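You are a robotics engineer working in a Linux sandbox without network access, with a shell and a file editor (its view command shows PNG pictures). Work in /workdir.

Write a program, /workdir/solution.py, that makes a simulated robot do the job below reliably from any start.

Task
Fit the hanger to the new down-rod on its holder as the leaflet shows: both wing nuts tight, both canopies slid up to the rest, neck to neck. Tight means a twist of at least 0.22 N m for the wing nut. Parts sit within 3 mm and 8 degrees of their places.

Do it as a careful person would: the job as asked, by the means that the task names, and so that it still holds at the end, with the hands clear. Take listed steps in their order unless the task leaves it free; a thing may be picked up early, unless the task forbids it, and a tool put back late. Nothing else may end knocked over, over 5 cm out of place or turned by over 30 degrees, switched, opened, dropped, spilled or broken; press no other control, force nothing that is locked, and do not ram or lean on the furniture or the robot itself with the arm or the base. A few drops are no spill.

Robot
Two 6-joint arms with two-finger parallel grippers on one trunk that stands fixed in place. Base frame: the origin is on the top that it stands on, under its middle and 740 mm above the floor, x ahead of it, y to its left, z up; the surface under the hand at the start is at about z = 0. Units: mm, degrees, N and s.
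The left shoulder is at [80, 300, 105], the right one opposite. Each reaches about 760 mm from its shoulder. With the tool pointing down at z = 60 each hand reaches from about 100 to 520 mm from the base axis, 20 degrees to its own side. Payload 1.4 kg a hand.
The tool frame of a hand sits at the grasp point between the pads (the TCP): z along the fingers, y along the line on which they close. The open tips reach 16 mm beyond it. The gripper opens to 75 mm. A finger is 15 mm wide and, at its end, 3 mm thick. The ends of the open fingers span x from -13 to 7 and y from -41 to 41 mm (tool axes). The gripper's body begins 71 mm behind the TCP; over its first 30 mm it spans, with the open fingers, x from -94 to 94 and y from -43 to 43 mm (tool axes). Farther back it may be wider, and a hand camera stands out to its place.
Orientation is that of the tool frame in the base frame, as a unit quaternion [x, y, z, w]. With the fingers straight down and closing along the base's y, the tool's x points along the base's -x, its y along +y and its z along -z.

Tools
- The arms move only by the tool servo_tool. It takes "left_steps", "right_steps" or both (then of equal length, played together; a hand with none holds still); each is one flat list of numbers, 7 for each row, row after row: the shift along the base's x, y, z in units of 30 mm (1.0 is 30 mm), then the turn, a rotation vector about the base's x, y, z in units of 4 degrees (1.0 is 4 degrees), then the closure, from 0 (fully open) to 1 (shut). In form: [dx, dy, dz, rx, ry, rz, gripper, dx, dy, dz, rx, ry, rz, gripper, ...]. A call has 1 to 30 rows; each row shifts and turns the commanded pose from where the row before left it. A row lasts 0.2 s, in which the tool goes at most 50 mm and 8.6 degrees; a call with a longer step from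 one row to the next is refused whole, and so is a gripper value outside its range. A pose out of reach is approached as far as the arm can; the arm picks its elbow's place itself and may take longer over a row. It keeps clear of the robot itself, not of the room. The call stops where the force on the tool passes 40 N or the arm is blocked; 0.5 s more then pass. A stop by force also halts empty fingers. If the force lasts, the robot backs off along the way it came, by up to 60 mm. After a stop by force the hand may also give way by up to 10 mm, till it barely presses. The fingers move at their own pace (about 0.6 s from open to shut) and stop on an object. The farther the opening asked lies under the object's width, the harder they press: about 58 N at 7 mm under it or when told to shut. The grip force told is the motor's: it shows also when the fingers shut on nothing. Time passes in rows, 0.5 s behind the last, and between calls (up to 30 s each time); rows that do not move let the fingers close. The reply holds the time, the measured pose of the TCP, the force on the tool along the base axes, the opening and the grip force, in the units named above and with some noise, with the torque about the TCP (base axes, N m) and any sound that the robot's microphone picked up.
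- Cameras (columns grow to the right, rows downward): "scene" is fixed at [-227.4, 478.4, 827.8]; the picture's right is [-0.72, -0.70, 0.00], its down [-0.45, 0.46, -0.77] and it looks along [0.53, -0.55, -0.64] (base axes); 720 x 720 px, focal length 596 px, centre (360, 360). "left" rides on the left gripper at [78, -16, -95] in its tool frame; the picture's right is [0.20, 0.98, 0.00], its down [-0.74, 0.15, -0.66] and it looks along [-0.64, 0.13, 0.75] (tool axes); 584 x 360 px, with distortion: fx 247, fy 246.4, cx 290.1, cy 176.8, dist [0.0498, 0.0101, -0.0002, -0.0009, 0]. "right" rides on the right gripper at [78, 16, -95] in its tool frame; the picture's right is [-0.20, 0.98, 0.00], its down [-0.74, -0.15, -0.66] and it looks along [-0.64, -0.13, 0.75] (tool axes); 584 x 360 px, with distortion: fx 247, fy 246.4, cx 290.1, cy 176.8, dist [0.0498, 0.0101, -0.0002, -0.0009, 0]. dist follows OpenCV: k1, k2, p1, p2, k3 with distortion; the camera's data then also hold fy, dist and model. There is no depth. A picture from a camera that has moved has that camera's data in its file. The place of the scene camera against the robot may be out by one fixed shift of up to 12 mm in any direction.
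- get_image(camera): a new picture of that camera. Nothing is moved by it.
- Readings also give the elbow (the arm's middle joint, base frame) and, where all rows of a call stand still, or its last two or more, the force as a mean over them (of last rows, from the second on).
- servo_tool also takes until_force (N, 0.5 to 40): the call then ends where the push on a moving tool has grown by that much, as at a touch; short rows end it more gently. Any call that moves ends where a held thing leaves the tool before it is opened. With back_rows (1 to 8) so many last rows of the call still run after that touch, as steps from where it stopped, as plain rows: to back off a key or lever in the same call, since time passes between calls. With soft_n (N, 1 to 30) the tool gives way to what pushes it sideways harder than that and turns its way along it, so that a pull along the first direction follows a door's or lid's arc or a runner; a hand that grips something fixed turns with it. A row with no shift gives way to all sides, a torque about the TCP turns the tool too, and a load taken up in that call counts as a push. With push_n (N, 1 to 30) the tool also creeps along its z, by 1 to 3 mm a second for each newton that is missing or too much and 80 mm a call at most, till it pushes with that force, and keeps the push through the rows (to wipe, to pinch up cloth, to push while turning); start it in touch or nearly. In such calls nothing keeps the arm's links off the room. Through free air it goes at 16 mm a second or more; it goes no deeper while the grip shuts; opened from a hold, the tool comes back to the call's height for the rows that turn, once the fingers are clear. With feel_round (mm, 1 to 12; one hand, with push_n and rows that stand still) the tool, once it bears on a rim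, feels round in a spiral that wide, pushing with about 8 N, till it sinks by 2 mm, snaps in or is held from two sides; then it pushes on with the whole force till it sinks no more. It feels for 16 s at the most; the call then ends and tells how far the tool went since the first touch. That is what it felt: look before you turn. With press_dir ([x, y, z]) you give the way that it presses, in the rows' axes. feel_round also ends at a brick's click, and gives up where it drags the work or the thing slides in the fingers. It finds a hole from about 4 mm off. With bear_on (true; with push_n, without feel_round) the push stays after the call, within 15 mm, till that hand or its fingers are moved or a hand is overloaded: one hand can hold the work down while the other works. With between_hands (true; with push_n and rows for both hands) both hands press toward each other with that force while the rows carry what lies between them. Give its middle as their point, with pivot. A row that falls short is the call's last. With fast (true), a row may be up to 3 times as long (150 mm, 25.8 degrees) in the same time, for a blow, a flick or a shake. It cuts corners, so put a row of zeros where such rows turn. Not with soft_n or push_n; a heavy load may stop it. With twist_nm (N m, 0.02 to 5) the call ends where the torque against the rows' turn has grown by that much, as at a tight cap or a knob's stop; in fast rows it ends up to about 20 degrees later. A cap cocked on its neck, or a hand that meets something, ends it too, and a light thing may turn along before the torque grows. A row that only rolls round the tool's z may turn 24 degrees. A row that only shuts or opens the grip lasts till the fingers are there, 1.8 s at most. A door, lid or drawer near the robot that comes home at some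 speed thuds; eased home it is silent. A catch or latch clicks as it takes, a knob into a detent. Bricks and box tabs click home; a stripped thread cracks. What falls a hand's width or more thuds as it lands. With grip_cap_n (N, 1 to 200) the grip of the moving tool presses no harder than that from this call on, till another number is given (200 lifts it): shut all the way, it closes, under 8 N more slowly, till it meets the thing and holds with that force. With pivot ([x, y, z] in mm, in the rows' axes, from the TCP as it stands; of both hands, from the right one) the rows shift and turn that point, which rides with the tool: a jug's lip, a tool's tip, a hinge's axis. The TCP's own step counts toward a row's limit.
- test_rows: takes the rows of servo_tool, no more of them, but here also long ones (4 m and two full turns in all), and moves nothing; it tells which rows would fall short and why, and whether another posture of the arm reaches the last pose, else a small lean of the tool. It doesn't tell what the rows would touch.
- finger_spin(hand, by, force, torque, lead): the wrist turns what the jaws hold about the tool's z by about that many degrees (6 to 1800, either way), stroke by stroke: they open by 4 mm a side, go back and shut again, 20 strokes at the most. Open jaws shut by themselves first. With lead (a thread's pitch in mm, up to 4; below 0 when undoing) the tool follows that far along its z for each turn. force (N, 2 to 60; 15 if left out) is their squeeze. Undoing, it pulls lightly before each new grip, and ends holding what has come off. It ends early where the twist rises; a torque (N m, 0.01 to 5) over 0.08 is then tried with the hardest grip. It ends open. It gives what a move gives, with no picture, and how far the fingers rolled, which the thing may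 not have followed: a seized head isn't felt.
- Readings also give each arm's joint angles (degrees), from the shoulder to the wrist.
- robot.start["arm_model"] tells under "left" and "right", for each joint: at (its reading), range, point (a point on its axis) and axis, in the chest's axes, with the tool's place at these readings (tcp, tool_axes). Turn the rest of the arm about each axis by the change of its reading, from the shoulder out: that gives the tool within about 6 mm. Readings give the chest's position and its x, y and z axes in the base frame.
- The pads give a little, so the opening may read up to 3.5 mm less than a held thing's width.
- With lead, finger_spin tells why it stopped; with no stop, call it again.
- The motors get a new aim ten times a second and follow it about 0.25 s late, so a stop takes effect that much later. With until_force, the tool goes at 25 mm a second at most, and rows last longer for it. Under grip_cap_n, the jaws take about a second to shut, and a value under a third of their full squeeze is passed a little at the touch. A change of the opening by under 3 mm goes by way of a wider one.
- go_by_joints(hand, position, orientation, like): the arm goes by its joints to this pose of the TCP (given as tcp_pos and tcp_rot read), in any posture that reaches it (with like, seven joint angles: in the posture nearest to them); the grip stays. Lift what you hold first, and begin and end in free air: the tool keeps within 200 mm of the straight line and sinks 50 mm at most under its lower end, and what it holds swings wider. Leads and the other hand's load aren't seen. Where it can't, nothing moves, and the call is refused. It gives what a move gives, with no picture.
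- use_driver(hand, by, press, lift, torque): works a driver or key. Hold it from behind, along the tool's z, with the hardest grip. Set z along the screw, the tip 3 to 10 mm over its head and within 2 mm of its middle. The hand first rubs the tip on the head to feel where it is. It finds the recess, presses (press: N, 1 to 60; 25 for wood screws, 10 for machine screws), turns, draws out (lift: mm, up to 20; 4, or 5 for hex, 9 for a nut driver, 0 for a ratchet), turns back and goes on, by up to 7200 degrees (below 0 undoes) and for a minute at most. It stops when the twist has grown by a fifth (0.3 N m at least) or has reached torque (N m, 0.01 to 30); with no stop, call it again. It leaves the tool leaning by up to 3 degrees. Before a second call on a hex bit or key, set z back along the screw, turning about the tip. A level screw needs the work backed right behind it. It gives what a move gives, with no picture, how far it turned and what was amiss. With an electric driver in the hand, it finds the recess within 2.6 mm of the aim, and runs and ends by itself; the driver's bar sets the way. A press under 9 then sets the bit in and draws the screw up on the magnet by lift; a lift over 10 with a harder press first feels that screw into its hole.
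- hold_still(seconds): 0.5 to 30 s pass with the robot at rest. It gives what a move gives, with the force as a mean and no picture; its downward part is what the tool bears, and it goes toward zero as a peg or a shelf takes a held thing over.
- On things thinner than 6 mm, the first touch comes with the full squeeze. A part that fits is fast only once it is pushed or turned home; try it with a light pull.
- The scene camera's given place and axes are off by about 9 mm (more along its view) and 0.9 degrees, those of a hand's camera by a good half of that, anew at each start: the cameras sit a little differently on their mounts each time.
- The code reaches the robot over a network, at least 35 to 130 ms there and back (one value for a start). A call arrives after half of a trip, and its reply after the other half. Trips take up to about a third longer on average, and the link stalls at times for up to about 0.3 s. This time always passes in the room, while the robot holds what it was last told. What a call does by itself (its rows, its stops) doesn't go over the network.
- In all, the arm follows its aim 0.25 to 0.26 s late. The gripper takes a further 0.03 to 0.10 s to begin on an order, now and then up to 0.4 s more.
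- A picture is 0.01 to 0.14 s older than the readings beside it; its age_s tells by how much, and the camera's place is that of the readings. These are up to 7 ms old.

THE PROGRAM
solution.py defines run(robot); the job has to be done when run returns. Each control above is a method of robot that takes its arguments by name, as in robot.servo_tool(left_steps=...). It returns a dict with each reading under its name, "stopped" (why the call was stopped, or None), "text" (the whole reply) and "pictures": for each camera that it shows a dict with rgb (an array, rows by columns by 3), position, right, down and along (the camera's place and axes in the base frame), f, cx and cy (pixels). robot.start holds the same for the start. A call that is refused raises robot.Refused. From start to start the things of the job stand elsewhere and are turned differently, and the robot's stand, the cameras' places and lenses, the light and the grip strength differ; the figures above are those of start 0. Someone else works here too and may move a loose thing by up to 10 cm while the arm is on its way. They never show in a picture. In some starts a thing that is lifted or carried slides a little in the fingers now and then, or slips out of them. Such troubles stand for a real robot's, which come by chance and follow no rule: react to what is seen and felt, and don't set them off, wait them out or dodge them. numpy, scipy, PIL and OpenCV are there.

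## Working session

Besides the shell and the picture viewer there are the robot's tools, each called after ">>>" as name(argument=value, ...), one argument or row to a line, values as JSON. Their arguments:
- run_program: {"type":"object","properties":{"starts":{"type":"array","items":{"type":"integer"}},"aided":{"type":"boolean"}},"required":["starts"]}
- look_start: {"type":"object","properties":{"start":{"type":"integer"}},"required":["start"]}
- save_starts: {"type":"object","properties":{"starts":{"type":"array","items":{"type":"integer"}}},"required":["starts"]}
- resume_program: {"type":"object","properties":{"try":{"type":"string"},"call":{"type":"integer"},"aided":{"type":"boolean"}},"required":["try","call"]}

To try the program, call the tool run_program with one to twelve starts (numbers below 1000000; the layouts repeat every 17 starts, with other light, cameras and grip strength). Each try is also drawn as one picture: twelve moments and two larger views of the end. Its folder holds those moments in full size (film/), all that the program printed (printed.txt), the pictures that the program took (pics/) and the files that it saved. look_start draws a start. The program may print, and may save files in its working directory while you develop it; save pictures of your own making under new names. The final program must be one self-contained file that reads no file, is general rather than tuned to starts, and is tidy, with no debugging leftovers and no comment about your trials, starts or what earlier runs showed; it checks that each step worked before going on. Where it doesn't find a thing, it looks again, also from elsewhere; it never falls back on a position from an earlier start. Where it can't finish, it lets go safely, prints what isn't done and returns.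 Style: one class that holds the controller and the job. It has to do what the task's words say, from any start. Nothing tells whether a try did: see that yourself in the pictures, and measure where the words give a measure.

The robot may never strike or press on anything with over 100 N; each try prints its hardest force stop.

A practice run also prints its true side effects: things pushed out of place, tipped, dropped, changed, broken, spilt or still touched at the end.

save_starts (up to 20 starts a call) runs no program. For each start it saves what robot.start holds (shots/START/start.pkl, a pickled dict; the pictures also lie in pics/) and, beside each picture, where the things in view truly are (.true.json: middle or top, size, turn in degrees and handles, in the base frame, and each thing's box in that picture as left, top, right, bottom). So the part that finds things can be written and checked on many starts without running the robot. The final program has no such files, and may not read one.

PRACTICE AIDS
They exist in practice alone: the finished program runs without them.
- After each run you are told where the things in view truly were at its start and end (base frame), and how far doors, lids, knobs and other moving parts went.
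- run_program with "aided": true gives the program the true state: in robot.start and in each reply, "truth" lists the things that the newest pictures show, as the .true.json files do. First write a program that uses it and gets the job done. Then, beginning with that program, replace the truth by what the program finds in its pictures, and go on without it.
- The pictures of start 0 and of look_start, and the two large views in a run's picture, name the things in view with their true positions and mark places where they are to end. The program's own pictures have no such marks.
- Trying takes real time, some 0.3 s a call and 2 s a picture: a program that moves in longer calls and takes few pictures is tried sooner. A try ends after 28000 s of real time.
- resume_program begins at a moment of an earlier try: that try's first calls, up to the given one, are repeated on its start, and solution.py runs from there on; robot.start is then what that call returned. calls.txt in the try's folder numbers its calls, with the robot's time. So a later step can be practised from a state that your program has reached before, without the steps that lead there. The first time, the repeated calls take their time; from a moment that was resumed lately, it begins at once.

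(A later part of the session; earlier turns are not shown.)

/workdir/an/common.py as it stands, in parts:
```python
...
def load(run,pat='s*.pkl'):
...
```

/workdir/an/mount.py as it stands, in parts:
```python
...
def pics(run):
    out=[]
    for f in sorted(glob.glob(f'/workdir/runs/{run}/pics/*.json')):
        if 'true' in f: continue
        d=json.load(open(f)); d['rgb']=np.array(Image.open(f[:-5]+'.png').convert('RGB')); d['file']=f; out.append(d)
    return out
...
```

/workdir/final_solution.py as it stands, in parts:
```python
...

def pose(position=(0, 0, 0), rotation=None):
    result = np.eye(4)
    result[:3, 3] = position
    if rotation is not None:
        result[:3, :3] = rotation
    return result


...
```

View /workdir/tmp/a.png

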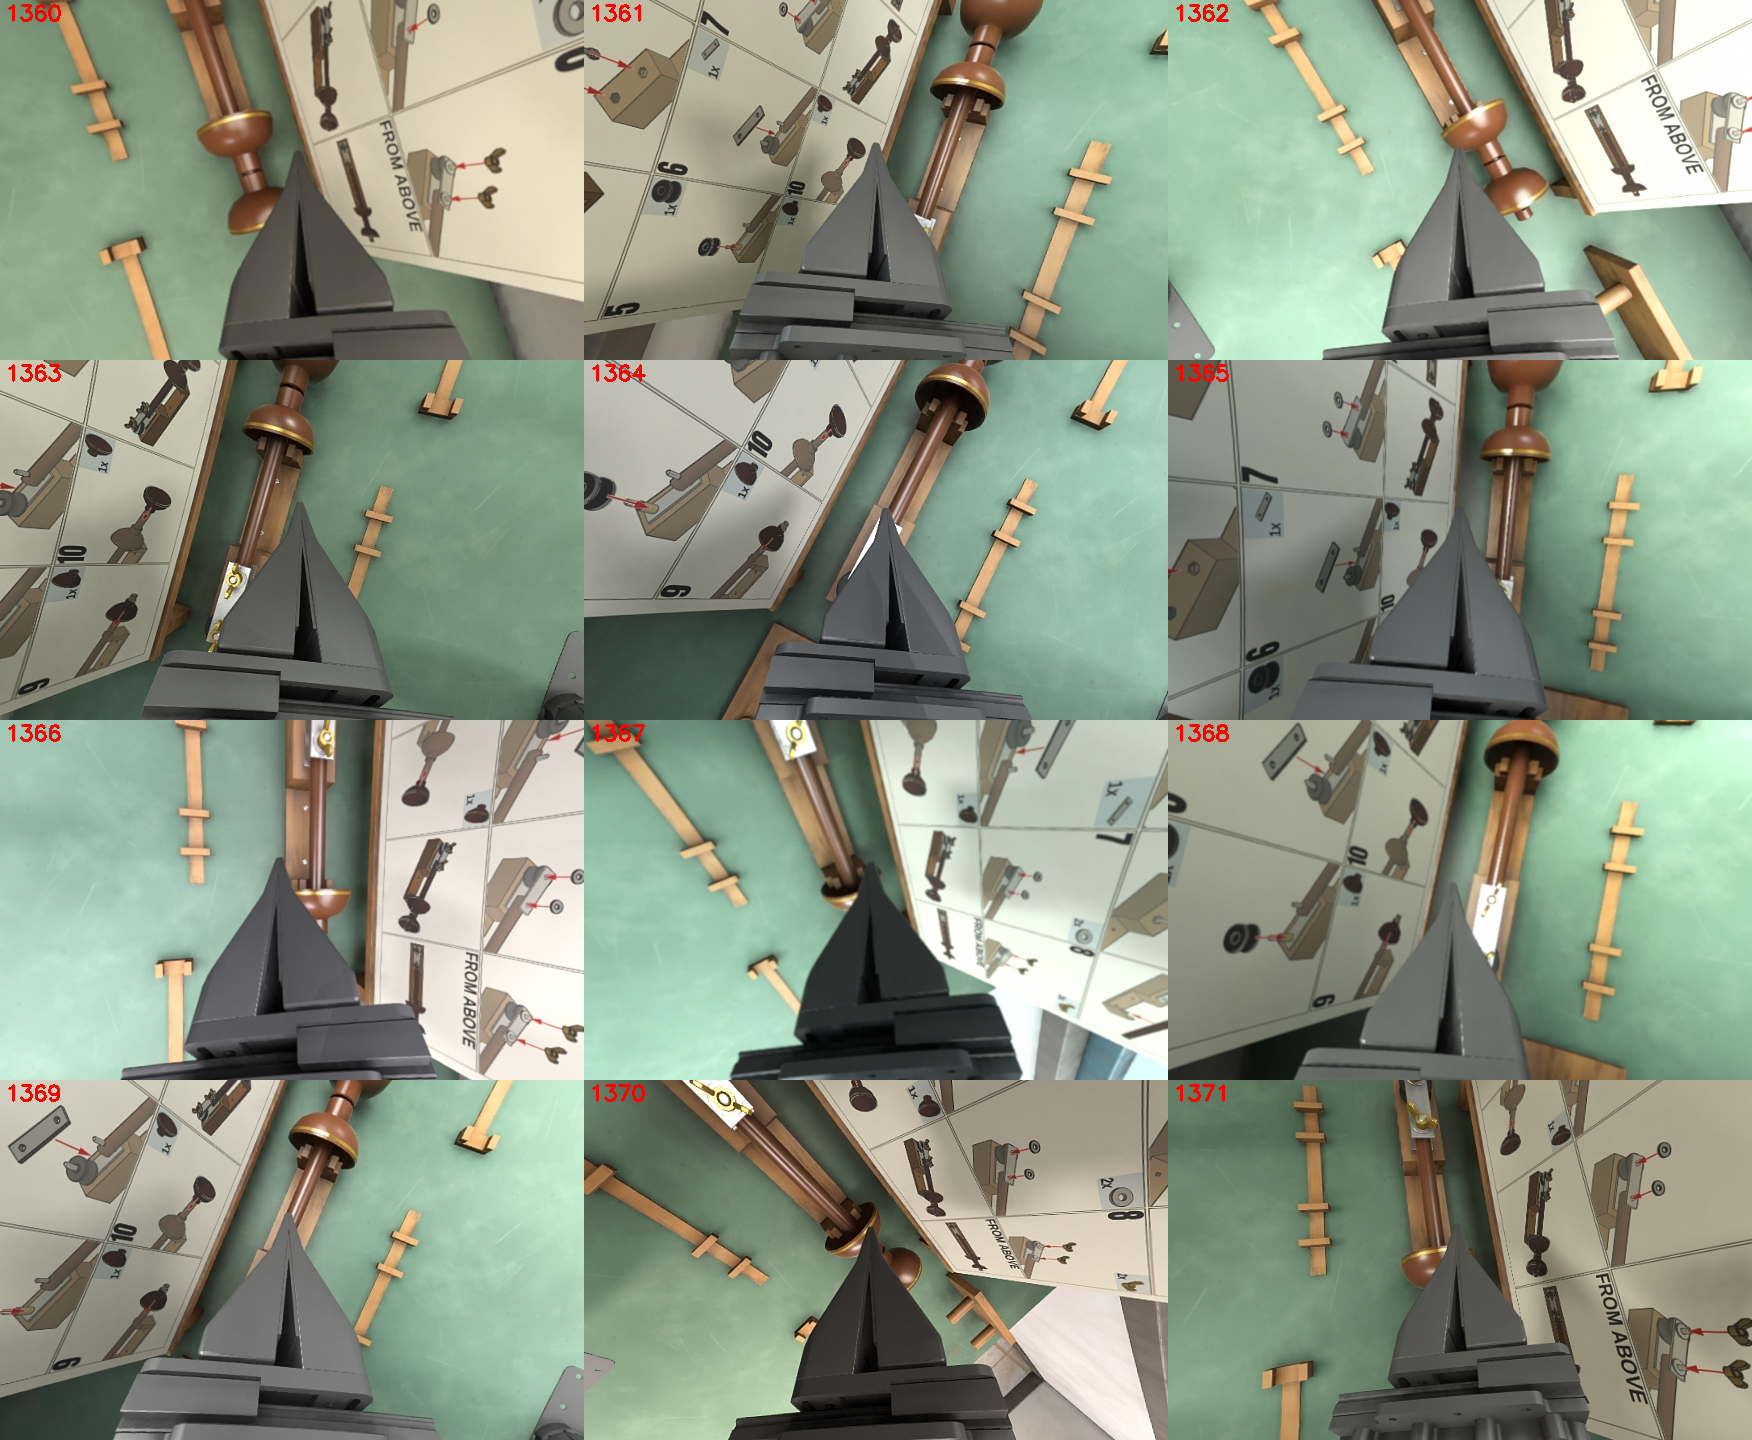

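View /workdir/runs/031_start1368/film.png

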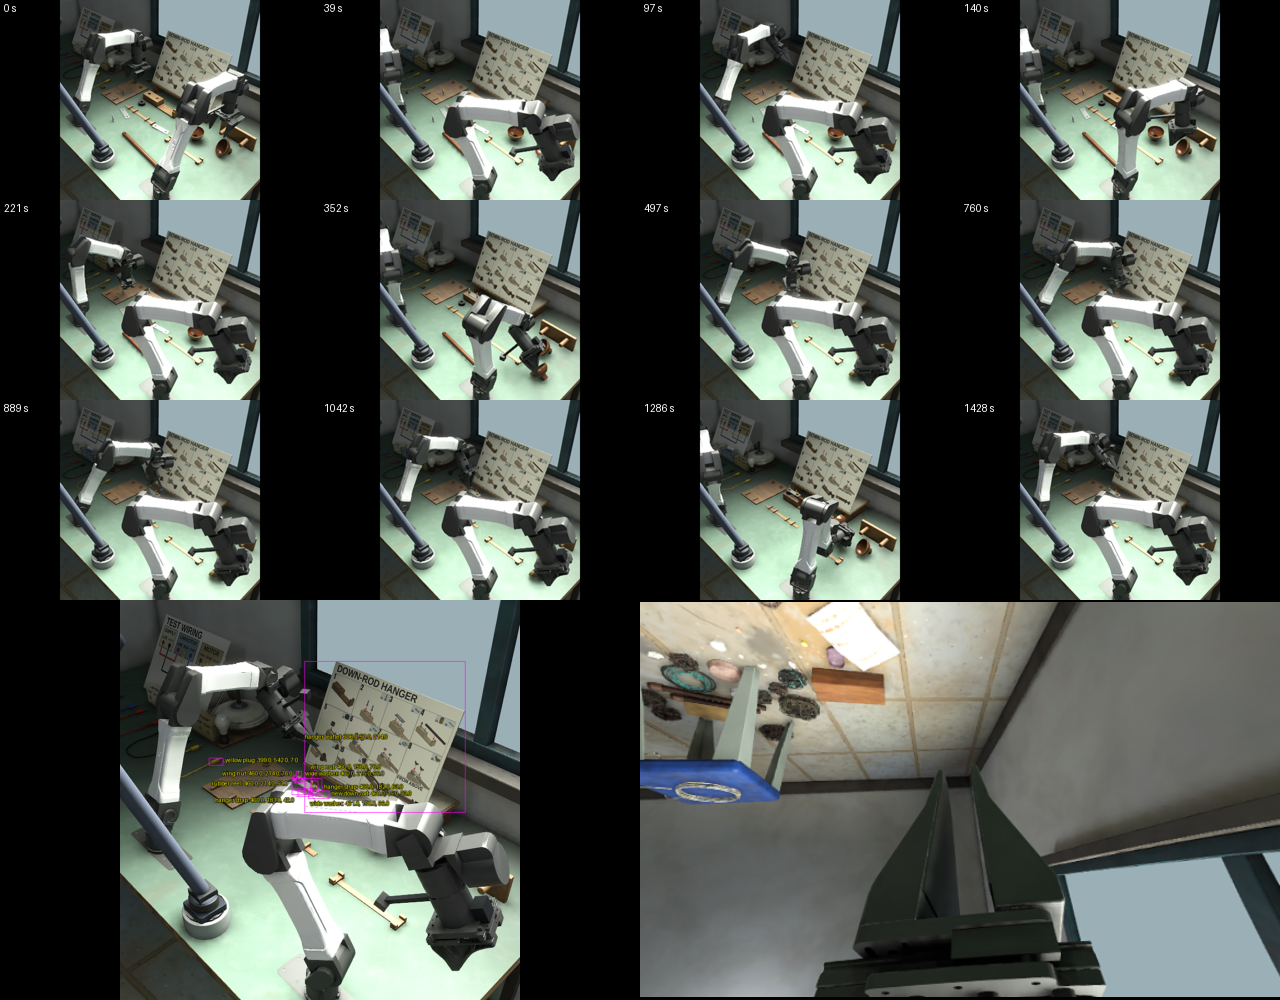

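```bash
cd /workdir; cat > an/endpics.py <<'E'
# usage: endpics.py run:what ...  what = c (canopies), i (inner nut), o (outer nut): the last pictures that have the place in clear view
import cv2,glob,numpy as np,json,sys
Ls=[-150,150,-250,150,150,50,0,-450,50,150,-400,-100,-100,150,50,-250,50]; ims=[]
for a in sys.argv[1:]:
    run,what=a.split(':'); k=int(run.split('start')[1])%17; o=np.array([460-50*(k==10),Ls[k]+164,0.])
    P=o+{'c':[0,-285,55],'i':[0,-64,72],'o':[0,0,72]}[what]; got=0
    for f in sorted(glob.glob(f'/workdir/runs/{run}/pics/*.json'),key=lambda f:-int(f.split('/')[-1].split('_')[0])):
        if 'true' in f: continue
        d=json.load(open(f)); q=np.array([d['right'],d['down'],d['along']])@(P-d['position'])
        if q[2]<30: continue
        u=q[:2]/q[2]*d['f']+[d['cx'],d['cy']]
        if 40<u[0]<544 and 25<u[1]<(150 if abs(u[0]-292)<70 else 260):
            im=cv2.imread(f[:-4]+'png'); r=int(np.clip((70 if what=='c' else 40)*247/q[2],40,170)); im=cv2.getRectSubPix(im,(2*r,2*r),tuple(map(float,u)))
            im=cv2.resize(im,(300,300),interpolation=cv2.INTER_CUBIC); cv2.putText(im,a[9:]+' '+f.split('/')[-1][:-5],(3,16),0,.55,(0,0,255),2); ims.append(im); got+=1
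            if got==2: break
while len(ims)%6: ims.append(0*ims[0])
cv2.imwrite('/workdir/tmp/a.png',np.vstack([np.hstack(ims[i:i+6]) for i in range(0,len(ims),6)]))
E
python an/endpics.py 031_start1368:c 031_start1362:i 031_start1366:o; tail -5 runs/031_start1368/calls.txt | cut -c1-200
```

```text
864 1419.8 s servo_tool
865 1419.9 s get_image
866 1424.2 s servo_tool
867 1428.4 s servo_tool
868 1428.4 s get_image
```

View /workdir/tmp/a.png

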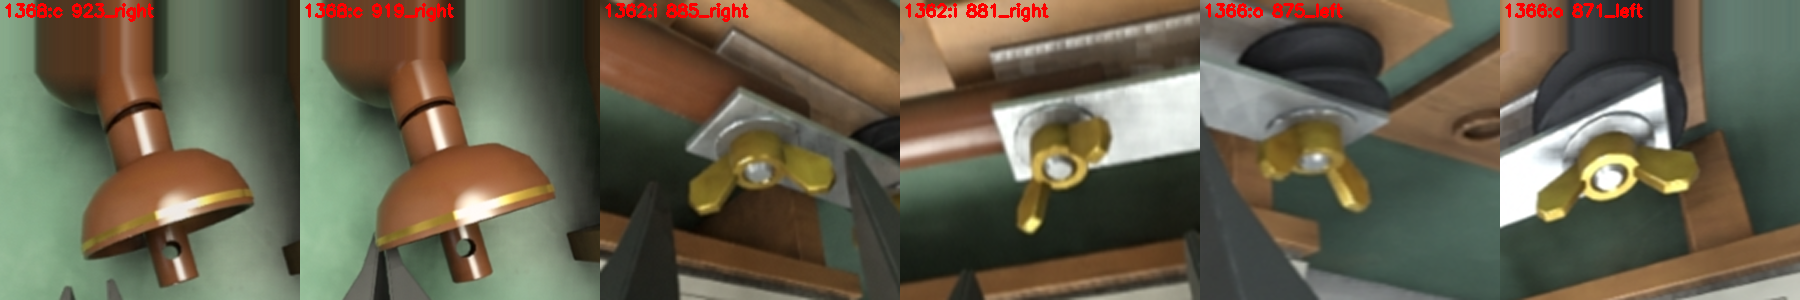

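```bash
cd /workdir; sed -n 1186,1443p src/e_job.py
```

```text
    def lined_up(self, goal, target, depth):
        """The goal, moved sideways to where the bolts or the rod are at that depth past their ends."""
        if target.way is Y:
            along = self.rod.frame[:3, 0] * np.sign(self.rod.frame[1, 0])
            post = self.rod.frame[:3, 3] + (max(depth, 0) - 150.2) * along
            return shifted(turned(goal, turn_onto(Y, along), target.marks[0]), (post - target.marks[0]) * [1, 0, 1])
        if not target.bolts:
            return goal
        posts = np.array([apply(self.bolts[k].frame, (21 - max(depth, 0)) * Z) for k in target.bolts])
        offsets = (posts - target.marks) * [1, 1, 0]
        yaw = np.degrees((offsets[-1, 0] - offsets[0, 0]) / PITCH)
        return shifted(turned(goal, turn(Z, yaw)), offsets.mean(0))

    def tool_for(self, plan, depth):
        """The tool pose to aim at so as to hold the load at this depth on its place."""
        place, target = self.lined_up(plan.goal, plan.target, depth), plan.target
        shift = (depth - target.entry) * target.way + plan.aside + plan.drift
        return shifted(place, shift) @ inverse(plan.arm.load.grip)

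    def shortfalls(self, plan, depth):
        """The shifts that would take the part's bores home, on the line that they should have at this depth."""
        marks = apply(inverse(plan.goal), plan.target.marks)
        return apply(self.lined_up(plan.goal, plan.target, depth), marks) - apply(plan.thing.frame, marks)

    def progress(self, plan, depth):
        """How far the part's bores have at least gone onto their places, and how far they are off them sideways."""
        way, shifts = plan.target.way, self.shortfalls(plan, depth)
        return plan.target.entry - (shifts @ way).max(), np.linalg.norm(np.cross(shifts, way), axis=1).max()

    def is_seated(self, plan):
        depth, off = self.progress(plan, plan.target.entry)
        self.say("seated?", plan.target.entry - depth, off, angle_between(plan.thing.frame[:3, 2], plan.goal[:3, 2]))  #dev
        lean = angle_between(plan.thing.frame[:3, 2], plan.goal[:3, 2])
        return depth > plan.target.entry - 2.6 and off < 3.2 and lean < 8

    def can_seat(self, plan):
        """Whether the hand can bring the load home as it now lies in the fingers, well clear of the leaflet."""
        arm, tool = plan.arm, self.tool_for(plan, plan.target.entry)
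        balls = gripper_balls(arm.name, arm.width)
        return (gaps_to(ROOM_SOLIDS, carried(tool[None], balls), balls[:, 3])[0] > 0
                and self.can_reach(arm, tool, arm.width + 3, plan.thing, 6))

    def peck(self, plan, attempt, view):
        """Aim the next try a little differently."""
        way, (along, across, twist) = plan.target.way, PECKS[attempt % len(PECKS)]
        sight = unit(np.cross(way, np.cross(plan.target.marks.mean(0) - view.camera[:3, 3], way)))
        plan.aside = along * sight + across * np.cross(way, sight)
        if plan.thing.kind is BOLT:
            before = plan.goal
            plan.goal = turned(before, turn(Z, twist - plan.twist))
            if self.can_seat(plan):
                plan.twist = twist
            else:
                plan.goal = before

    def engage(self, plan, pushes, enough, centred, first=0):
        """Start the load onto its place by light tries, till a picture shows it deep enough and centred.

        Where a try strayed from its aim, the next one allows for that. Enough is the depth asked of the first try
        and of the later ones.
        """
        arm, thing, target = plan.arm, plan.thing, plan.target
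        self.travel(arm, self.tool_for(plan, -target.approach))
        for attempt in range(first, first + len(PECKS)):
            view = self.check_load(arm)
            self.measure_carriers(arm, view, target.way)
            if not self.can_seat(plan):
                raise Trouble(f"the {thing.kind.name} lies badly in the fingers")
            self.peck(plan, attempt, view)
            self.hover(arm, self.tool_for(plan, -4.5))
            self.check_load(arm)
            misses = []
            for push in pushes:
                self.glide(arm, self.tool_for(plan, push), speed=2.0, still=2)
                misses.append((self.shortfalls(plan, push).mean(0) + plan.aside) * (target.way == 0))
                depth, off = self.progress(plan, push)
                self.say("push", push, "depth", depth, "off", off, misses[-1])  #dev
                if depth < push - 1.9 and push < pushes[-1]:
                    break
            else:
                self.check_load(arm)
                depth, off = self.progress(plan, push)
                self.say("try", attempt, "depth", depth, "off", off)  #dev
                if depth > np.interp(attempt, (0, 3), enough) and off < centred:
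                    return attempt
            plan.drift = (plan.drift + 0.8 * (misses[0] - misses[0].clip(-0.8, 0.8))).clip(-4, 4)
            self.hover(arm, shifted(self.tool(arm), -(13 + max(depth, 0)) * target.way), speed=4)
            if attempt % 5 == 4 and not self.fitted[2] and any(self.bolts):
                self.check_bolts(arm)
        raise Trouble(f"the {thing.kind.name} does not go onto its place")

    def slide_home(self, plan, depth):
        """Carry the load on from this depth in stages, easing back and trying anew where it sticks; then let go."""
        arm, thing, target, way, jams = plan.arm, plan.thing, plan.target, plan.target.way, 0
        end = target.entry + 1
        while depth < end:
            depth = min(depth + (8 if way is Y else 5), end)
            self.glide(arm, self.tool_for(plan, depth), speed=2.5, still=1)
            reached, off = self.progress(plan, depth)
            self.say("down", depth, reached, off)  #dev
            if reached < min(depth, target.entry) - 2.8 or off > 3.5 + 2 * (way is Y):
                if reached > target.entry - 5 and way is not Y:
                    break
                jams += 1
                if jams > len(PECKS):
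                    raise Trouble(f"the {thing.kind.name} jams")
                depth, plan.aside = min(reached, depth) - 2.5, np.zeros(3)
                self.glide(arm, self.tool_for(plan, depth), still=3)
                self.peck(plan, jams - 1, self.check_load(arm))
                plan.aside *= 0.7
                if way is not Y and not self.can_seat(plan):
                    raise Trouble(f"the {thing.kind.name} has turned in the fingers")
        self.refine_grip(arm, self.look(arm))
        self.say("home", target.entry, *self.progress(plan, depth))  #dev
        home = self.lined_up(plan.goal, target, target.entry)
        if way is Y:
            return self.hang_canopy(arm, shifted(home, -Z))
        return self.let_go(arm, home, spread_of(0.6, 0.6, 0.4, 1, 1, 1.5), arm.width + thing.kind.slack)

    def hang_canopy(self, arm, frame):
        """Stop pressing, so that nothing springs back, and let go of a canopy that is on the rod at this frame."""
        self.glide(arm, self.tool(arm), still=2)
        arm.load.thing.hanging = True
        return self.let_go(arm, frame, spread_of(1, 1.5, 0.6, 4, 1, 2), arm.width + CANOPY.slack)

    def push_canopy(self, thing, target):
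        """Take a canopy that hangs on the rod anew and slide it home; for the last bit it is left as it hangs."""
        left = way_left(thing, target)
        start, plans = shifted(target.frames[0], -left * Y), []
        for arm in self.workers:
            solids = self.obstacles(arm, [thing], planning=True)
            way = target_of(target.frames, way=Y, approach=left / 2, care=0, any_way_round=False)
            plans.append(self.plan(arm, thing, self.holds_for(arm, thing, start, solids), way, solids))
        plan = cheapest(plans)
        if plan is None:
            raise Trouble("the canopy cannot be reached on the rod")
        plan.target, thing.frame = target, unspun(CANOPY, thing.frame, start)
        self.say("PLAN push", plan.arm.name, plan.cost, plan.width, left)  #dev
        if not self.grasp(plan):
            return
        arm, home = plan.arm, shifted(thing.frame, way_left(thing, target) * Y)
        thing.pushes += 1
        if left > 10:
            self.slide_home(plan, target.entry - left)
        else:
            self.glide(arm, shifted(self.tool(arm), (left + 1 + min(thing.pushes, 3)) * Y), speed=2, still=2)
            self.hang_canopy(arm, home)

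    # ---- the wing nuts ----

    def stroke(self, arm, axis, start, angle, **options):
        """Turn the hand clockwise about the upright axis, from the tool pose start, following the thread."""
        angles = np.linspace(0, angle, int(abs(angle) / 7.8) + 2)[1:]
        tools = [shifted(turned(start, turn(Z, -part), axis), -LEAD * part / 360 * Z) for part in angles]
        return self.follow(arm, joints_for(self.root(arm), np.array(tools)), **options)

    def start_nut(self, plan):
        """Set the nut on its bolt's end and give it a first turn under a light push; undo that if it sits askew."""
        arm, nut, sweep, attempt = plan.arm, plan.thing, plan.target.sweep, -1
        for _ in range(7):
            attempt = self.engage(plan, (3,), (0.6, 0.3), 3.0, attempt + 1)
            plan.axis = apply(self.bolts[plan.target.bolts[0]].frame, 21 * Z)
            self.stroke(arm, plan.axis, self.tool_for(plan, 3), sweep, still=2, twist_nm=0.3)
            self.check_load(arm)
            offset, yaw = apply(nut.frame, -8.7 * Z) - plan.axis, heading(nut.frame[:3, 0])
            self.say("started", offset)  #dev
            if offset[2] < -1.3 and np.linalg.norm(offset[:2]) < 5:
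                plan.last_yaw, plan.frictions = heading(plan.goal[:3, 0]) - sweep, [0.1]
                arm.load, nut.plan, plan.hold = None, plan, shifted(plan.hold, 0.7 * Z)
                nut.frame = pose((*plan.axis[:2], min(nut.frame[2, 3], BOLT_TOP + 7.5)), turn(Z, yaw))
                return
            self.stroke(arm, plan.axis, self.tool(arm), -wrap(heading(plan.goal[:3, 0]) - yaw) - 2)
            with suppress(Trouble):
                self.stroke(arm, plan.axis, self.tool(arm), -10)
            self.hover(arm, shifted(self.tool(arm), 15 * Z), speed=4)
        raise Trouble("the wing nut does not take its thread")

    def nut_grip(self, plan, angle):
        """The tool pose at the nut's present height, that far before the end of the hand's stroke."""
        return pose((*plan.axis[:2], plan.thing.frame[2, 3]), turn(Z, plan.last_yaw + angle)) @ plan.hold

    def stroke_left(self, plan):
        """How many degrees the hand may still turn the nut before it must take a new grip."""
        return wrap(heading((self.tool(plan.arm) @ inverse(plan.hold))[:3, 0]) - plan.last_yaw - 60) + 60

    def bear_down(self, plan):
        """Use up the stroke in small steps, or stop once two in a row find the nut tight; the twist of the last two."""
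        arm, lead, twists = plan.arm, 3.5, [0.0, 0.0]
        while self.stroke_left(plan) > 4 and min(twists[-2:]) < TIGHT and len(twists) < 45:
            before = self.stroke_left(plan)
            self.stroke(arm, plan.axis, self.nut_grip(plan, before), min(lead, before + 4), still=2)
            twists.append(self.reply[arm.name + "_torque"][2] - np.median(plan.frictions))
            gained = before - self.stroke_left(plan)
            self.say("twist", self.stroke_left(plan), twists[-1], arm.width, lead)  #dev
            lead = np.clip(lead + np.clip(0.5 * (3.5 - gained), -2, 1.2) * (twists[-1] < TIGHT), 2, 12)
        return min(twists[-2:])

    def regrip(self, plan, least):
        """Open, swing back clear of the strap and take the nut anew; how far it can then be turned."""
        arm, nut = plan.arm, plan.thing

        def room():
            return least + (heading(nut.frame[:3, 0]) - plan.last_yaw - least) % 90

        self.set_jaws(arm, 50)
        now, lift = self.stroke_left(plan), np.clip(NUT_HEIGHT + 4 - nut.frame[2, 3], 0, 4)
        if self.stroke(arm, plan.axis, shifted(self.nut_grip(plan, now), lift * Z), now - room() - 2, still=2):
            self.trim(arm)
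        nut.spread = spread_of(0.4, 0.4, 0.4, 1, 1, 8)
        self.watch(nut)
        seen = self.refine(arm, nut, self.look(arm), leeways=(0.0, 1.0), least=0.4)
        angle = room()
        self.say("nut", plan.strokes, seen, nut.frame[:3, 3], angle)  #dev
        if lift > 1 or abs(angle - self.stroke_left(plan)) > 4:
            self.glide(arm, self.nut_grip(plan, angle), still=1)
        self.say("offgrip", difference(self.tool(arm), self.nut_grip(plan, self.stroke_left(plan))))  #dev
        if np.linalg.norm((self.tool(arm) - self.nut_grip(plan, self.stroke_left(plan)))[:3, 3]) > 5:
            raise Trouble("the hand is held off the wing nut")
        self.shut(arm, NUT.force)
        if arm.width < 10:
            raise Trouble("the wing nut was missed") if seen else Missing(nut)
        return angle

    def tighten(self, plan, snug=False):
        """Turn the nut by quarter turns, held in turn by its hub and its wings' ends, till the twist is reached."""
        arm, nut = plan.arm, plan.thing
        while plan.strokes < MOST_STROKES:
            plan.strokes += 1
            angle, height = self.regrip(plan, min(plan.target.sweep - 90, 45)), nut.frame[2, 3]
            push = (height > NUT_HEIGHT + 6.5) * min(0.8 + plan.strokes / 5, 3)
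            start = shifted(self.nut_grip(plan, angle), -push * Z)
            if not snug and self.stroke(arm, plan.axis, start, angle, twist_nm=0.22):
                plan.frictions.append(self.reply[arm.name + "_torque"][2])
            twist = self.bear_down(plan)
            angle -= self.stroke_left(plan)
            nut.frame = shifted(turned(nut.frame, turn(Z, -angle)), -LEAD * angle / 360 * Z)
            snug = twist > 0.13
            if twist > TIGHT:
                self.set_jaws(arm, 50)
                self.watch(None)
                self.hover(arm, shifted(self.tool(arm), 35 * Z), speed=8)
                if height > NUT_HEIGHT + 2.5:
                    raise Trouble("the wing nut binds on its thread")
                return
        raise Trouble("the wing nut does not come tight")

    def retighten(self, nut):
        plan, arm = nut.plan, nut.plan.arm
        self.park(self.other(arm))
        arm.closure = 1 - 50 / OPEN
        self.travel(arm, shifted(self.nut_grip(plan, 60), 35 * Z))
        self.look(arm)
        self.glide(arm, shifted(self.nut_grip(plan, 60), 4 * Z))
        self.tighten(plan, snug=nut.frame[2, 3] < NUT_HEIGHT + 1)

    # ---- the job ----
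```

```bash
cd /workdir; sed -n '/^BOLT_TOP/,/^NUT_HEIGHT/p' src/b_models.py; grep -n 'REST_END' src/b_models.py; sed -n '/def canopy_mesh(/,/^$/p' src/b_models.py; sed -n '356,396p' src/b_models.py; grep -A8 -i canopy start0/pics/000_scene.true.json 2>/dev/null | tr -d ' \n' | cut -c1-400; ls start0/pics
```

```text
BOLT_TOP = 76.5
ROD_HEIGHT = 52.5
ROD_END = -PITCH - ROD_HOLE - 150.2
NUT_HEIGHT = 76.0
116:REST_END = -221.0
131:    boxes = [(-26, 26, -207, -92, 0, 8), (-26, 26, REST_END, -207, 0, 43), (-174.8, 70, 86.1, 236.1, 0, 8),
138:        boxes += [(*sorted((side * 10.5, side * 20)), REST_END, -207, 43, 54),
376:    middle = (REST_END - 25.6 - 52 * (not rim_first)) if home else ROD_END + (38 if rim_first else 8)
def canopy_mesh():
    band = lathe([(38.8, 20), (40.15, 20), (40.15, 23.05), (38.8, 23.05)], BRASS, 36)
    return joined(lathe(CANOPY_PROFILE, BROWN, 36), band)



def in_pocket(bolt):
    floor = HOLDER_TOP - POCKET_DEPTH
    return target_of([pose((0, -PITCH * bolt, floor + 21))], POCKET_DEPTH, [(0, -PITCH * bolt, floor)])


def over_bolts(bolts, bottom, height, aside=0.0):
    marks = np.array([(0, -PITCH * bolt, bottom) for bolt in bolts])
    return target_of([pose(marks.mean(0) + (0, aside, height / 2), turn(Z, 90))], BOLT_TOP - bottom, marks, bolts)


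def on_thread(bolt, sweep):
    frames = [pose((0, -PITCH * bolt, NUT_HEIGHT), turn(Z, yaw)) for yaw in range(0, 180, 15)]
    bottom = NUT_HEIGHT - 8.7
    return target_of(frames, BOLT_TOP - bottom, [(0, -PITCH * bolt, bottom)], (bolt,), sweep=sweep, care=0.3)


def on_rod(rim_first, home=True):
    """A canopy's place on the rod: home, or only so far on that it hangs safely."""
    middle = (REST_END - 25.6 - 52 * (not rim_first)) if home else ROD_END + (38 if rim_first else 8)
    mouth = middle + (-6.9 if rim_first else 26)
    frame = pose((0, middle, ROD_HEIGHT), turn(X, -90 if rim_first else 90))
    return target_of([frame], mouth - ROD_END, [(0, mouth, ROD_HEIGHT)], way=Y,
                     approach=45 if rim_first else 18, care=0.5)


STEPS = [Record(name=name, kind=kind, targets=targets) for name, kind, targets in (
    ("the outer bolt", BOLT, [in_pocket(0)]),
    ("the inner bolt", BOLT, [in_pocket(1)]),
    ("the lower strap", STRAP, [over_bolts((0, 1), HOLDER_TOP, 3)]),
    ("the bush", BUSH, [over_bolts((0,), 43, 18.6)]),
    ("the rod", ROD, [over_bolts((1,), 43, 19, -ROD_HOLE)]),
    ("the reel", REEL, [over_bolts((0,), 43, 18)]),
    ("the upper strap", STRAP, [over_bolts((0, 1), 62, 3)]),
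    ("the outer washer", WASHER, [over_bolts((0,), 65.3, 2)]),
    ("the inner washer", WASHER, [over_bolts((1,), 65.3, 2)]),
    ("the inner wing nut", NUT, [on_thread(1, sweep) for sweep in (150, 120, 105)]),
    ("the outer wing nut", NUT, [on_thread(0, sweep) for sweep in (150, 120, 105)]),
    ("the first canopy", CANOPY, [on_rod(True), on_rod(True, home=False)]),
    ("the second canopy", CANOPY, [on_rod(False), on_rod(False, home=False)]))]
000_left.json
000_left.png
000_right.json
000_right.png
000_scene.json
000_scene.png
```

```bash
cd /workdir; grep -n -A14 test_push probe.py | cut -c1-220 | head -40; python - <<'E'
import json,glob
for f in glob.glob('shots/0/pics/*.true.json')[:3]:
    d=json.load(open(f))
    for t in (d if isinstance(d,list) else d.get('things',d)):
        if 'canopy' in str(t) or 'rod' in str(t): print(t)
E
ls runs | sed 's/_.*//' | sort | uniq -c | tail -12 | tr '\n' ' '; grep -n -A3 '^CANOPY_PROFILE' src/b_models.py
```

```text
90:        if getattr(s,'test_push',0) and all(s.fitted):
91:            s.test_push=0; s.say('TESTPUSH'); s.push_canopy(s.fitted[-1],STEPS[-1].targets[0]); super().inspect()
{'name': 'new down-rod', 'centre': [251.0, -219.0, 9.0], 'size': [300.0, 19.0, 19.0], 'yaw': 81.0, 'tilt': 0, 'foot_top_z': [0.0, 19.0], 'box': [362, 371, 484, 442]}
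{'name': 'new canopy', 'centre': [438.0, -401.0, 26.0], 'size': [52.0, 80.0, 80.0], 'yaw': 11.0, 'tilt': 90, 'foot_top_z': [0.0, 52.0], 'box': [397, 299, 433, 331]}
{'name': 'new down-rod', 'centre': [251.0, -219.0, 9.0], 'size': [300.0, 19.0, 19.0], 'yaw': 81.0, 'tilt': 0, 'foot_top_z': [0.0, 19.0]}
{'name': 'new canopy', 'centre': [438.0, -401.0, 26.0], 'size': [52.0, 80.0, 80.0], 'yaw': 11.0, 'tilt': 90, 'foot_top_z': [0.0, 52.0], 'box': [140, 133, 233, 208]}
{'name': 'new down-rod', 'centre': [251.0, -219.0, 9.0], 'size': [300.0, 19.0, 19.0], 'yaw': 81.0, 'tilt': 0, 'foot_top_z': [0.0, 19.0]}
{'name': 'new canopy', 'centre': [438.0, -401.0, 26.0], 'size': [52.0, 80.0, 80.0], 'yaw': 11.0, 'tilt': 90, 'foot_top_z': [0.0, 52.0]}
      4 020       6 021      12 022      12 023      12 024      12 025       1 026       1 027      12 028      12 029       7 030      12 031 210:CANOPY_PROFILE = np.array([(10.4, -26), (13.7, -26), *DOME, (40, 25.5), (38.35, 25.5),
211-                           *[(radius - 1.6, z + 1) for radius, z in DOME[:0:-1]],
212-                           (10.4, -6.9), (10.4, -26), (13.7, -26)])
213-TILTS = np.arange(-37.5, 60.1, 7.5)
```

```bash
cd /workdir; for r in $(ls -d runs/025_* runs/030_start1199 | head -14); do echo $r; grep -E 'canopy|PLAN push|home|down' $r/log.txt | tail -7 | tr -s ' ' | sed 's/\[[^]]*\] \[/[/' | cut -c1-130; done 2>/dev/null | head -100
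```

```text
runs/025_start1020
#930 t1684 c213 down 77.5 75.74 1.3
#931 t1686 c213 down 77.8 76.11 1.23
#932 t1686 c213 home 76.8 75.8 0.8
#936 t1691 c213 refine canopy True 0.84 344 [ -0.12 -299.9 51.73] T(0 -299 52) E(-0.1 -0.9 -0.3)
#936 t1691 c214 CHECKPOINT the second canopy rss 362
#938 t1694 c214 refine canopy True 0.92 99 [ 0.12 -245.96 52.28] T(0 -246 52) E(0.1 0.0 0.3)
#938 t1694 c214 refine canopy True 0.7 39 [ -0.04 -300.7 51.78] T(0 -299 52) E(-0.0 -1.7 -0.2)
runs/025_start1022
#1070 t2274 c637 down 77.5 77.05 0.92
#1071 t2276 c637 down 77.8 77.27 0.95
#1072 t2276 c638 home 76.8 77.26 0.88
#1076 t2281 c638 refine canopy True 0.72 338 [ 1.27 -299.23 52.25] T(1 -299 52) E(0.3 -0.2 0.3)
#1076 t2281 c638 CHECKPOINT the second canopy rss 299
#1078 t2286 c639 refine canopy True 0.94 47 [ 0.41 -245.45 52.46] T(1 -246 52) E(-0.6 0.5 0.5)
#1078 t2286 c639 refine canopy True 0.91 31 [ 0.86 -299.91 52.25] T(1 -299 52) E(-0.1 -0.9 0.2)
runs/025_start1023
#870 t1937 c509 home 14.5 13.88 0.59
#890 t1968 c512 down 10.5 9.81 0.33
#891 t1969 c512 down 12.2 12.36 0.11
#892 t1969 c512 home 11.2 12.2 0.16
#914 t2003 c516 down 10.5 11.02 0.68
#915 t2004 c516 down 12.2 11.42 0.9
#916 t2004 c516 home 11.2 11.27 0.1
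runs/025_start1025
#767 t1366 c147 down 77.5 76.4 1.08
#768 t1368 c147 down 77.8 76.55 0.42
#769 t1368 c147 home 76.8 76.08 0.85
#773 t1372 c148 refine canopy True 0.93 342 [ 0.88 -299.46 51.7 ] T(1 -299 52) E(-0.1 -0.5 -0.3)
#773 t1372 c148 CHECKPOINT the second canopy rss 302
#776 t1382 c148 refine canopy True 0.9 98 [ 0.28 -245.02 52.22] T(1 -245 52) E(-0.7 -0.0 0.2)
#776 t1382 c148 refine canopy True 0.84 59 [ 0.92 -300.67 51.74] T(1 -299 52) E(-0.1 -1.7 -0.3)
runs/025_start1026
#1126 t1917 c226 down 77.5 76.27 0.58
#1127 t1918 c226 down 77.8 76.46 0.87
#1128 t1918 c227 home 76.8 76.19 0.77
#1132 t1923 c227 refine canopy True 0.88 266 [ 0.93 -299.73 51.34] T(1 -299 52) E(-0.1 -0.7 -0.7)
#1132 t1923 c227 CHECKPOINT the second canopy rss 318
#1134 t1927 c228 refine canopy True 0.84 115 [ 0.99 -245.37 51.96] T(1 -246 52) E(-0.0 0.6 -0.0)
#1134 t1927 c228 refine canopy True 0.78 73 [ 1.18 -299.9 51.45] T(1 -299 52) E(0.2 -0.9 -0.5)
runs/025_start1027
#828 t1438 c164 down 72.91 72.13 0.65
#829 t1439 c164 down 77.8 76.19 0.59
#830 t1439 c165 home 76.8 76.9 0.31
#834 t1445 c166 refine canopy True 0.72 123 [ 1.67 -300.38 52.01] T(2 -299 52) E(-0.3 -1.4 0.0)
#834 t1445 c166 CHECKPOINT the second canopy rss 340
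#836 t1448 c166 refine canopy True 0.7 44 [ 1.03 -245.22 52.22] T(1 -245 52) E(0.0 -0.2 0.2)
#836 t1448 c166 refine canopy True 0.7 22 [ 1.77 -300.91 52.07] T(2 -299 52) E(-0.2 -1.9 0.1)
runs/025_start1028
#780 t1410 c158 down 77.5 76.18 0.28
#781 t1411 c158 down 77.8 76.53 0.52
#782 t1411 c159 home 76.8 75.74 1.15
#786 t1416 c159 refine canopy True 0.9 293 [ 0.67 -299.62 51.8 ] T(1 -299 52) E(-0.3 -0.6 -0.2)
#786 t1416 c159 CHECKPOINT the second canopy rss 350
#789 t1425 c160 refine canopy True 0.93 97 [ 0.4 -245.15 52.46] T(1 -246 52) E(-0.6 0.8 0.5)
#789 t1425 c160 refine canopy True 0.88 68 [ 0.64 -300.12 51.83] T(1 -299 52) E(-0.4 -1.1 -0.2)
runs/025_start1029
#811 t1482 c180 down 77.5 76.65 1.19
#812 t1483 c180 down 77.8 77.22 0.7
#813 t1483 c180 home 76.8 77.1 1.45
#817 t1488 c180 refine canopy True 0.79 224 [ 0.81 -299.46 52.15] T(1 -299 52) E(-0.2 -0.5 0.1)
#817 t1488 c180 CHECKPOINT the second canopy rss 299
#820 t1498 c181 refine canopy True 0.88 91 [ 0.48 -244.65 52.28] T(1 -245 52) E(-0.5 0.3 0.3)
#820 t1498 c181 refine canopy True 0.76 69 [ 1.02 -300.5 52.22] T(1 -299 52) E(0.0 -1.5 0.2)
runs/025_start1030
#815 t1479 c156 down 74.43 74.13 0.3
#816 t1480 c156 down 77.8 76.39 0.31
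#817 t1480 c157 home 76.8 76.97 0.4
#821 t1486 c157 refine canopy True 0.7 102 [ 1.01 -300.41 51.96] T(1 -300 52) E(0.0 -0.4 -0.0)
#821 t1486 c157 CHECKPOINT the second canopy rss 315
#823 t1490 c158 refine canopy True 0.96 44 [ 0.98 -245.74 52.01] T(1 -246 52) E(-0.0 0.3 0.0)
#823 t1490 c158 refine canopy True 0.83 26 [ 0.95 -301.38 51.95] T(1 -300 52) E(-0.0 -1.4 -0.0)
runs/025_start1031
#806 t1452 c163 down 77.5 76.56 1.95
#807 t1453 c163 down 77.8 76.35 1.64
#808 t1453 c163 home 76.8 76.59 1.01
#812 t1458 c164 refine canopy True 0.88 323 [ 0.3 -299.66 52.05] T(0 -299 52) E(0.3 -0.7 0.1)
#812 t1458 c164 CHECKPOINT the second canopy rss 310
#814 t1461 c164 refine canopy True 0.81 60 [ 0.79 -244.91 52.31] T(0 -245 52) E(0.8 0.1 0.3)
#814 t1461 c164 refine canopy True 0.91 7 [ 0.39 -299.7 52.08] T(0 -299 52) E(0.4 -0.7 0.1)
runs/025_start1032
#832 t1558 c173 down 77.5 76.22 0.58
#833 t1559 c173 down 77.8 76.39 0.47
#834 t1559 c174 home 76.8 75.94 0.55
#838 t1564 c174 refine canopy True 0.92 281 [ 1.14 -299.97 51.72] T(1 -299 52) E(0.1 -1.0 -0.3)
#838 t1564 c174 CHECKPOINT the second canopy rss 336
#840 t1568 c174 refine canopy True 0.88 94 [ 0.61 -245.28 52.55] T(1 -246 52) E(-0.4 0.7 0.5)
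#840 t1568 c175 refine canopy True 0.88 70 [ 1.21 -300.5 51.75] T(1 -299 52) E(0.2 -1.5 -0.2)
runs/025_start1036
#971 t1775 c189 down 77.5 76.43 0.69
#972 t1776 c189 down 77.8 76.68 0.73
#973 t1776 c190 home 76.8 76.42 0.79
#977 t1781 c190 refine canopy True 0.85 362 [ 1.67 -300.3 52.24] T(1 -299 52) E(0.7 -1.3 0.2)
#977 t1781 c190 CHECKPOINT the second canopy rss 317
#980 t1791 c191 refine canopy True 0.95 160 [ 1.21 -245.19 52.09] T(1 -246 52) E(0.2 0.8 0.1)
#980 t1791 c191 refine canopy True 0.93 12 [ 1.57 -299.84 52.21] T(1 -299 52) E(0.6 -0.8 0.2)
runs/030_start1199
#825 t1384 c85 down 77.5 76.98 1.31
#826 t1385 c85 down 77.8 77.41 1.07
#827 t1385 c86 home 76.8 76.75 1.2
```

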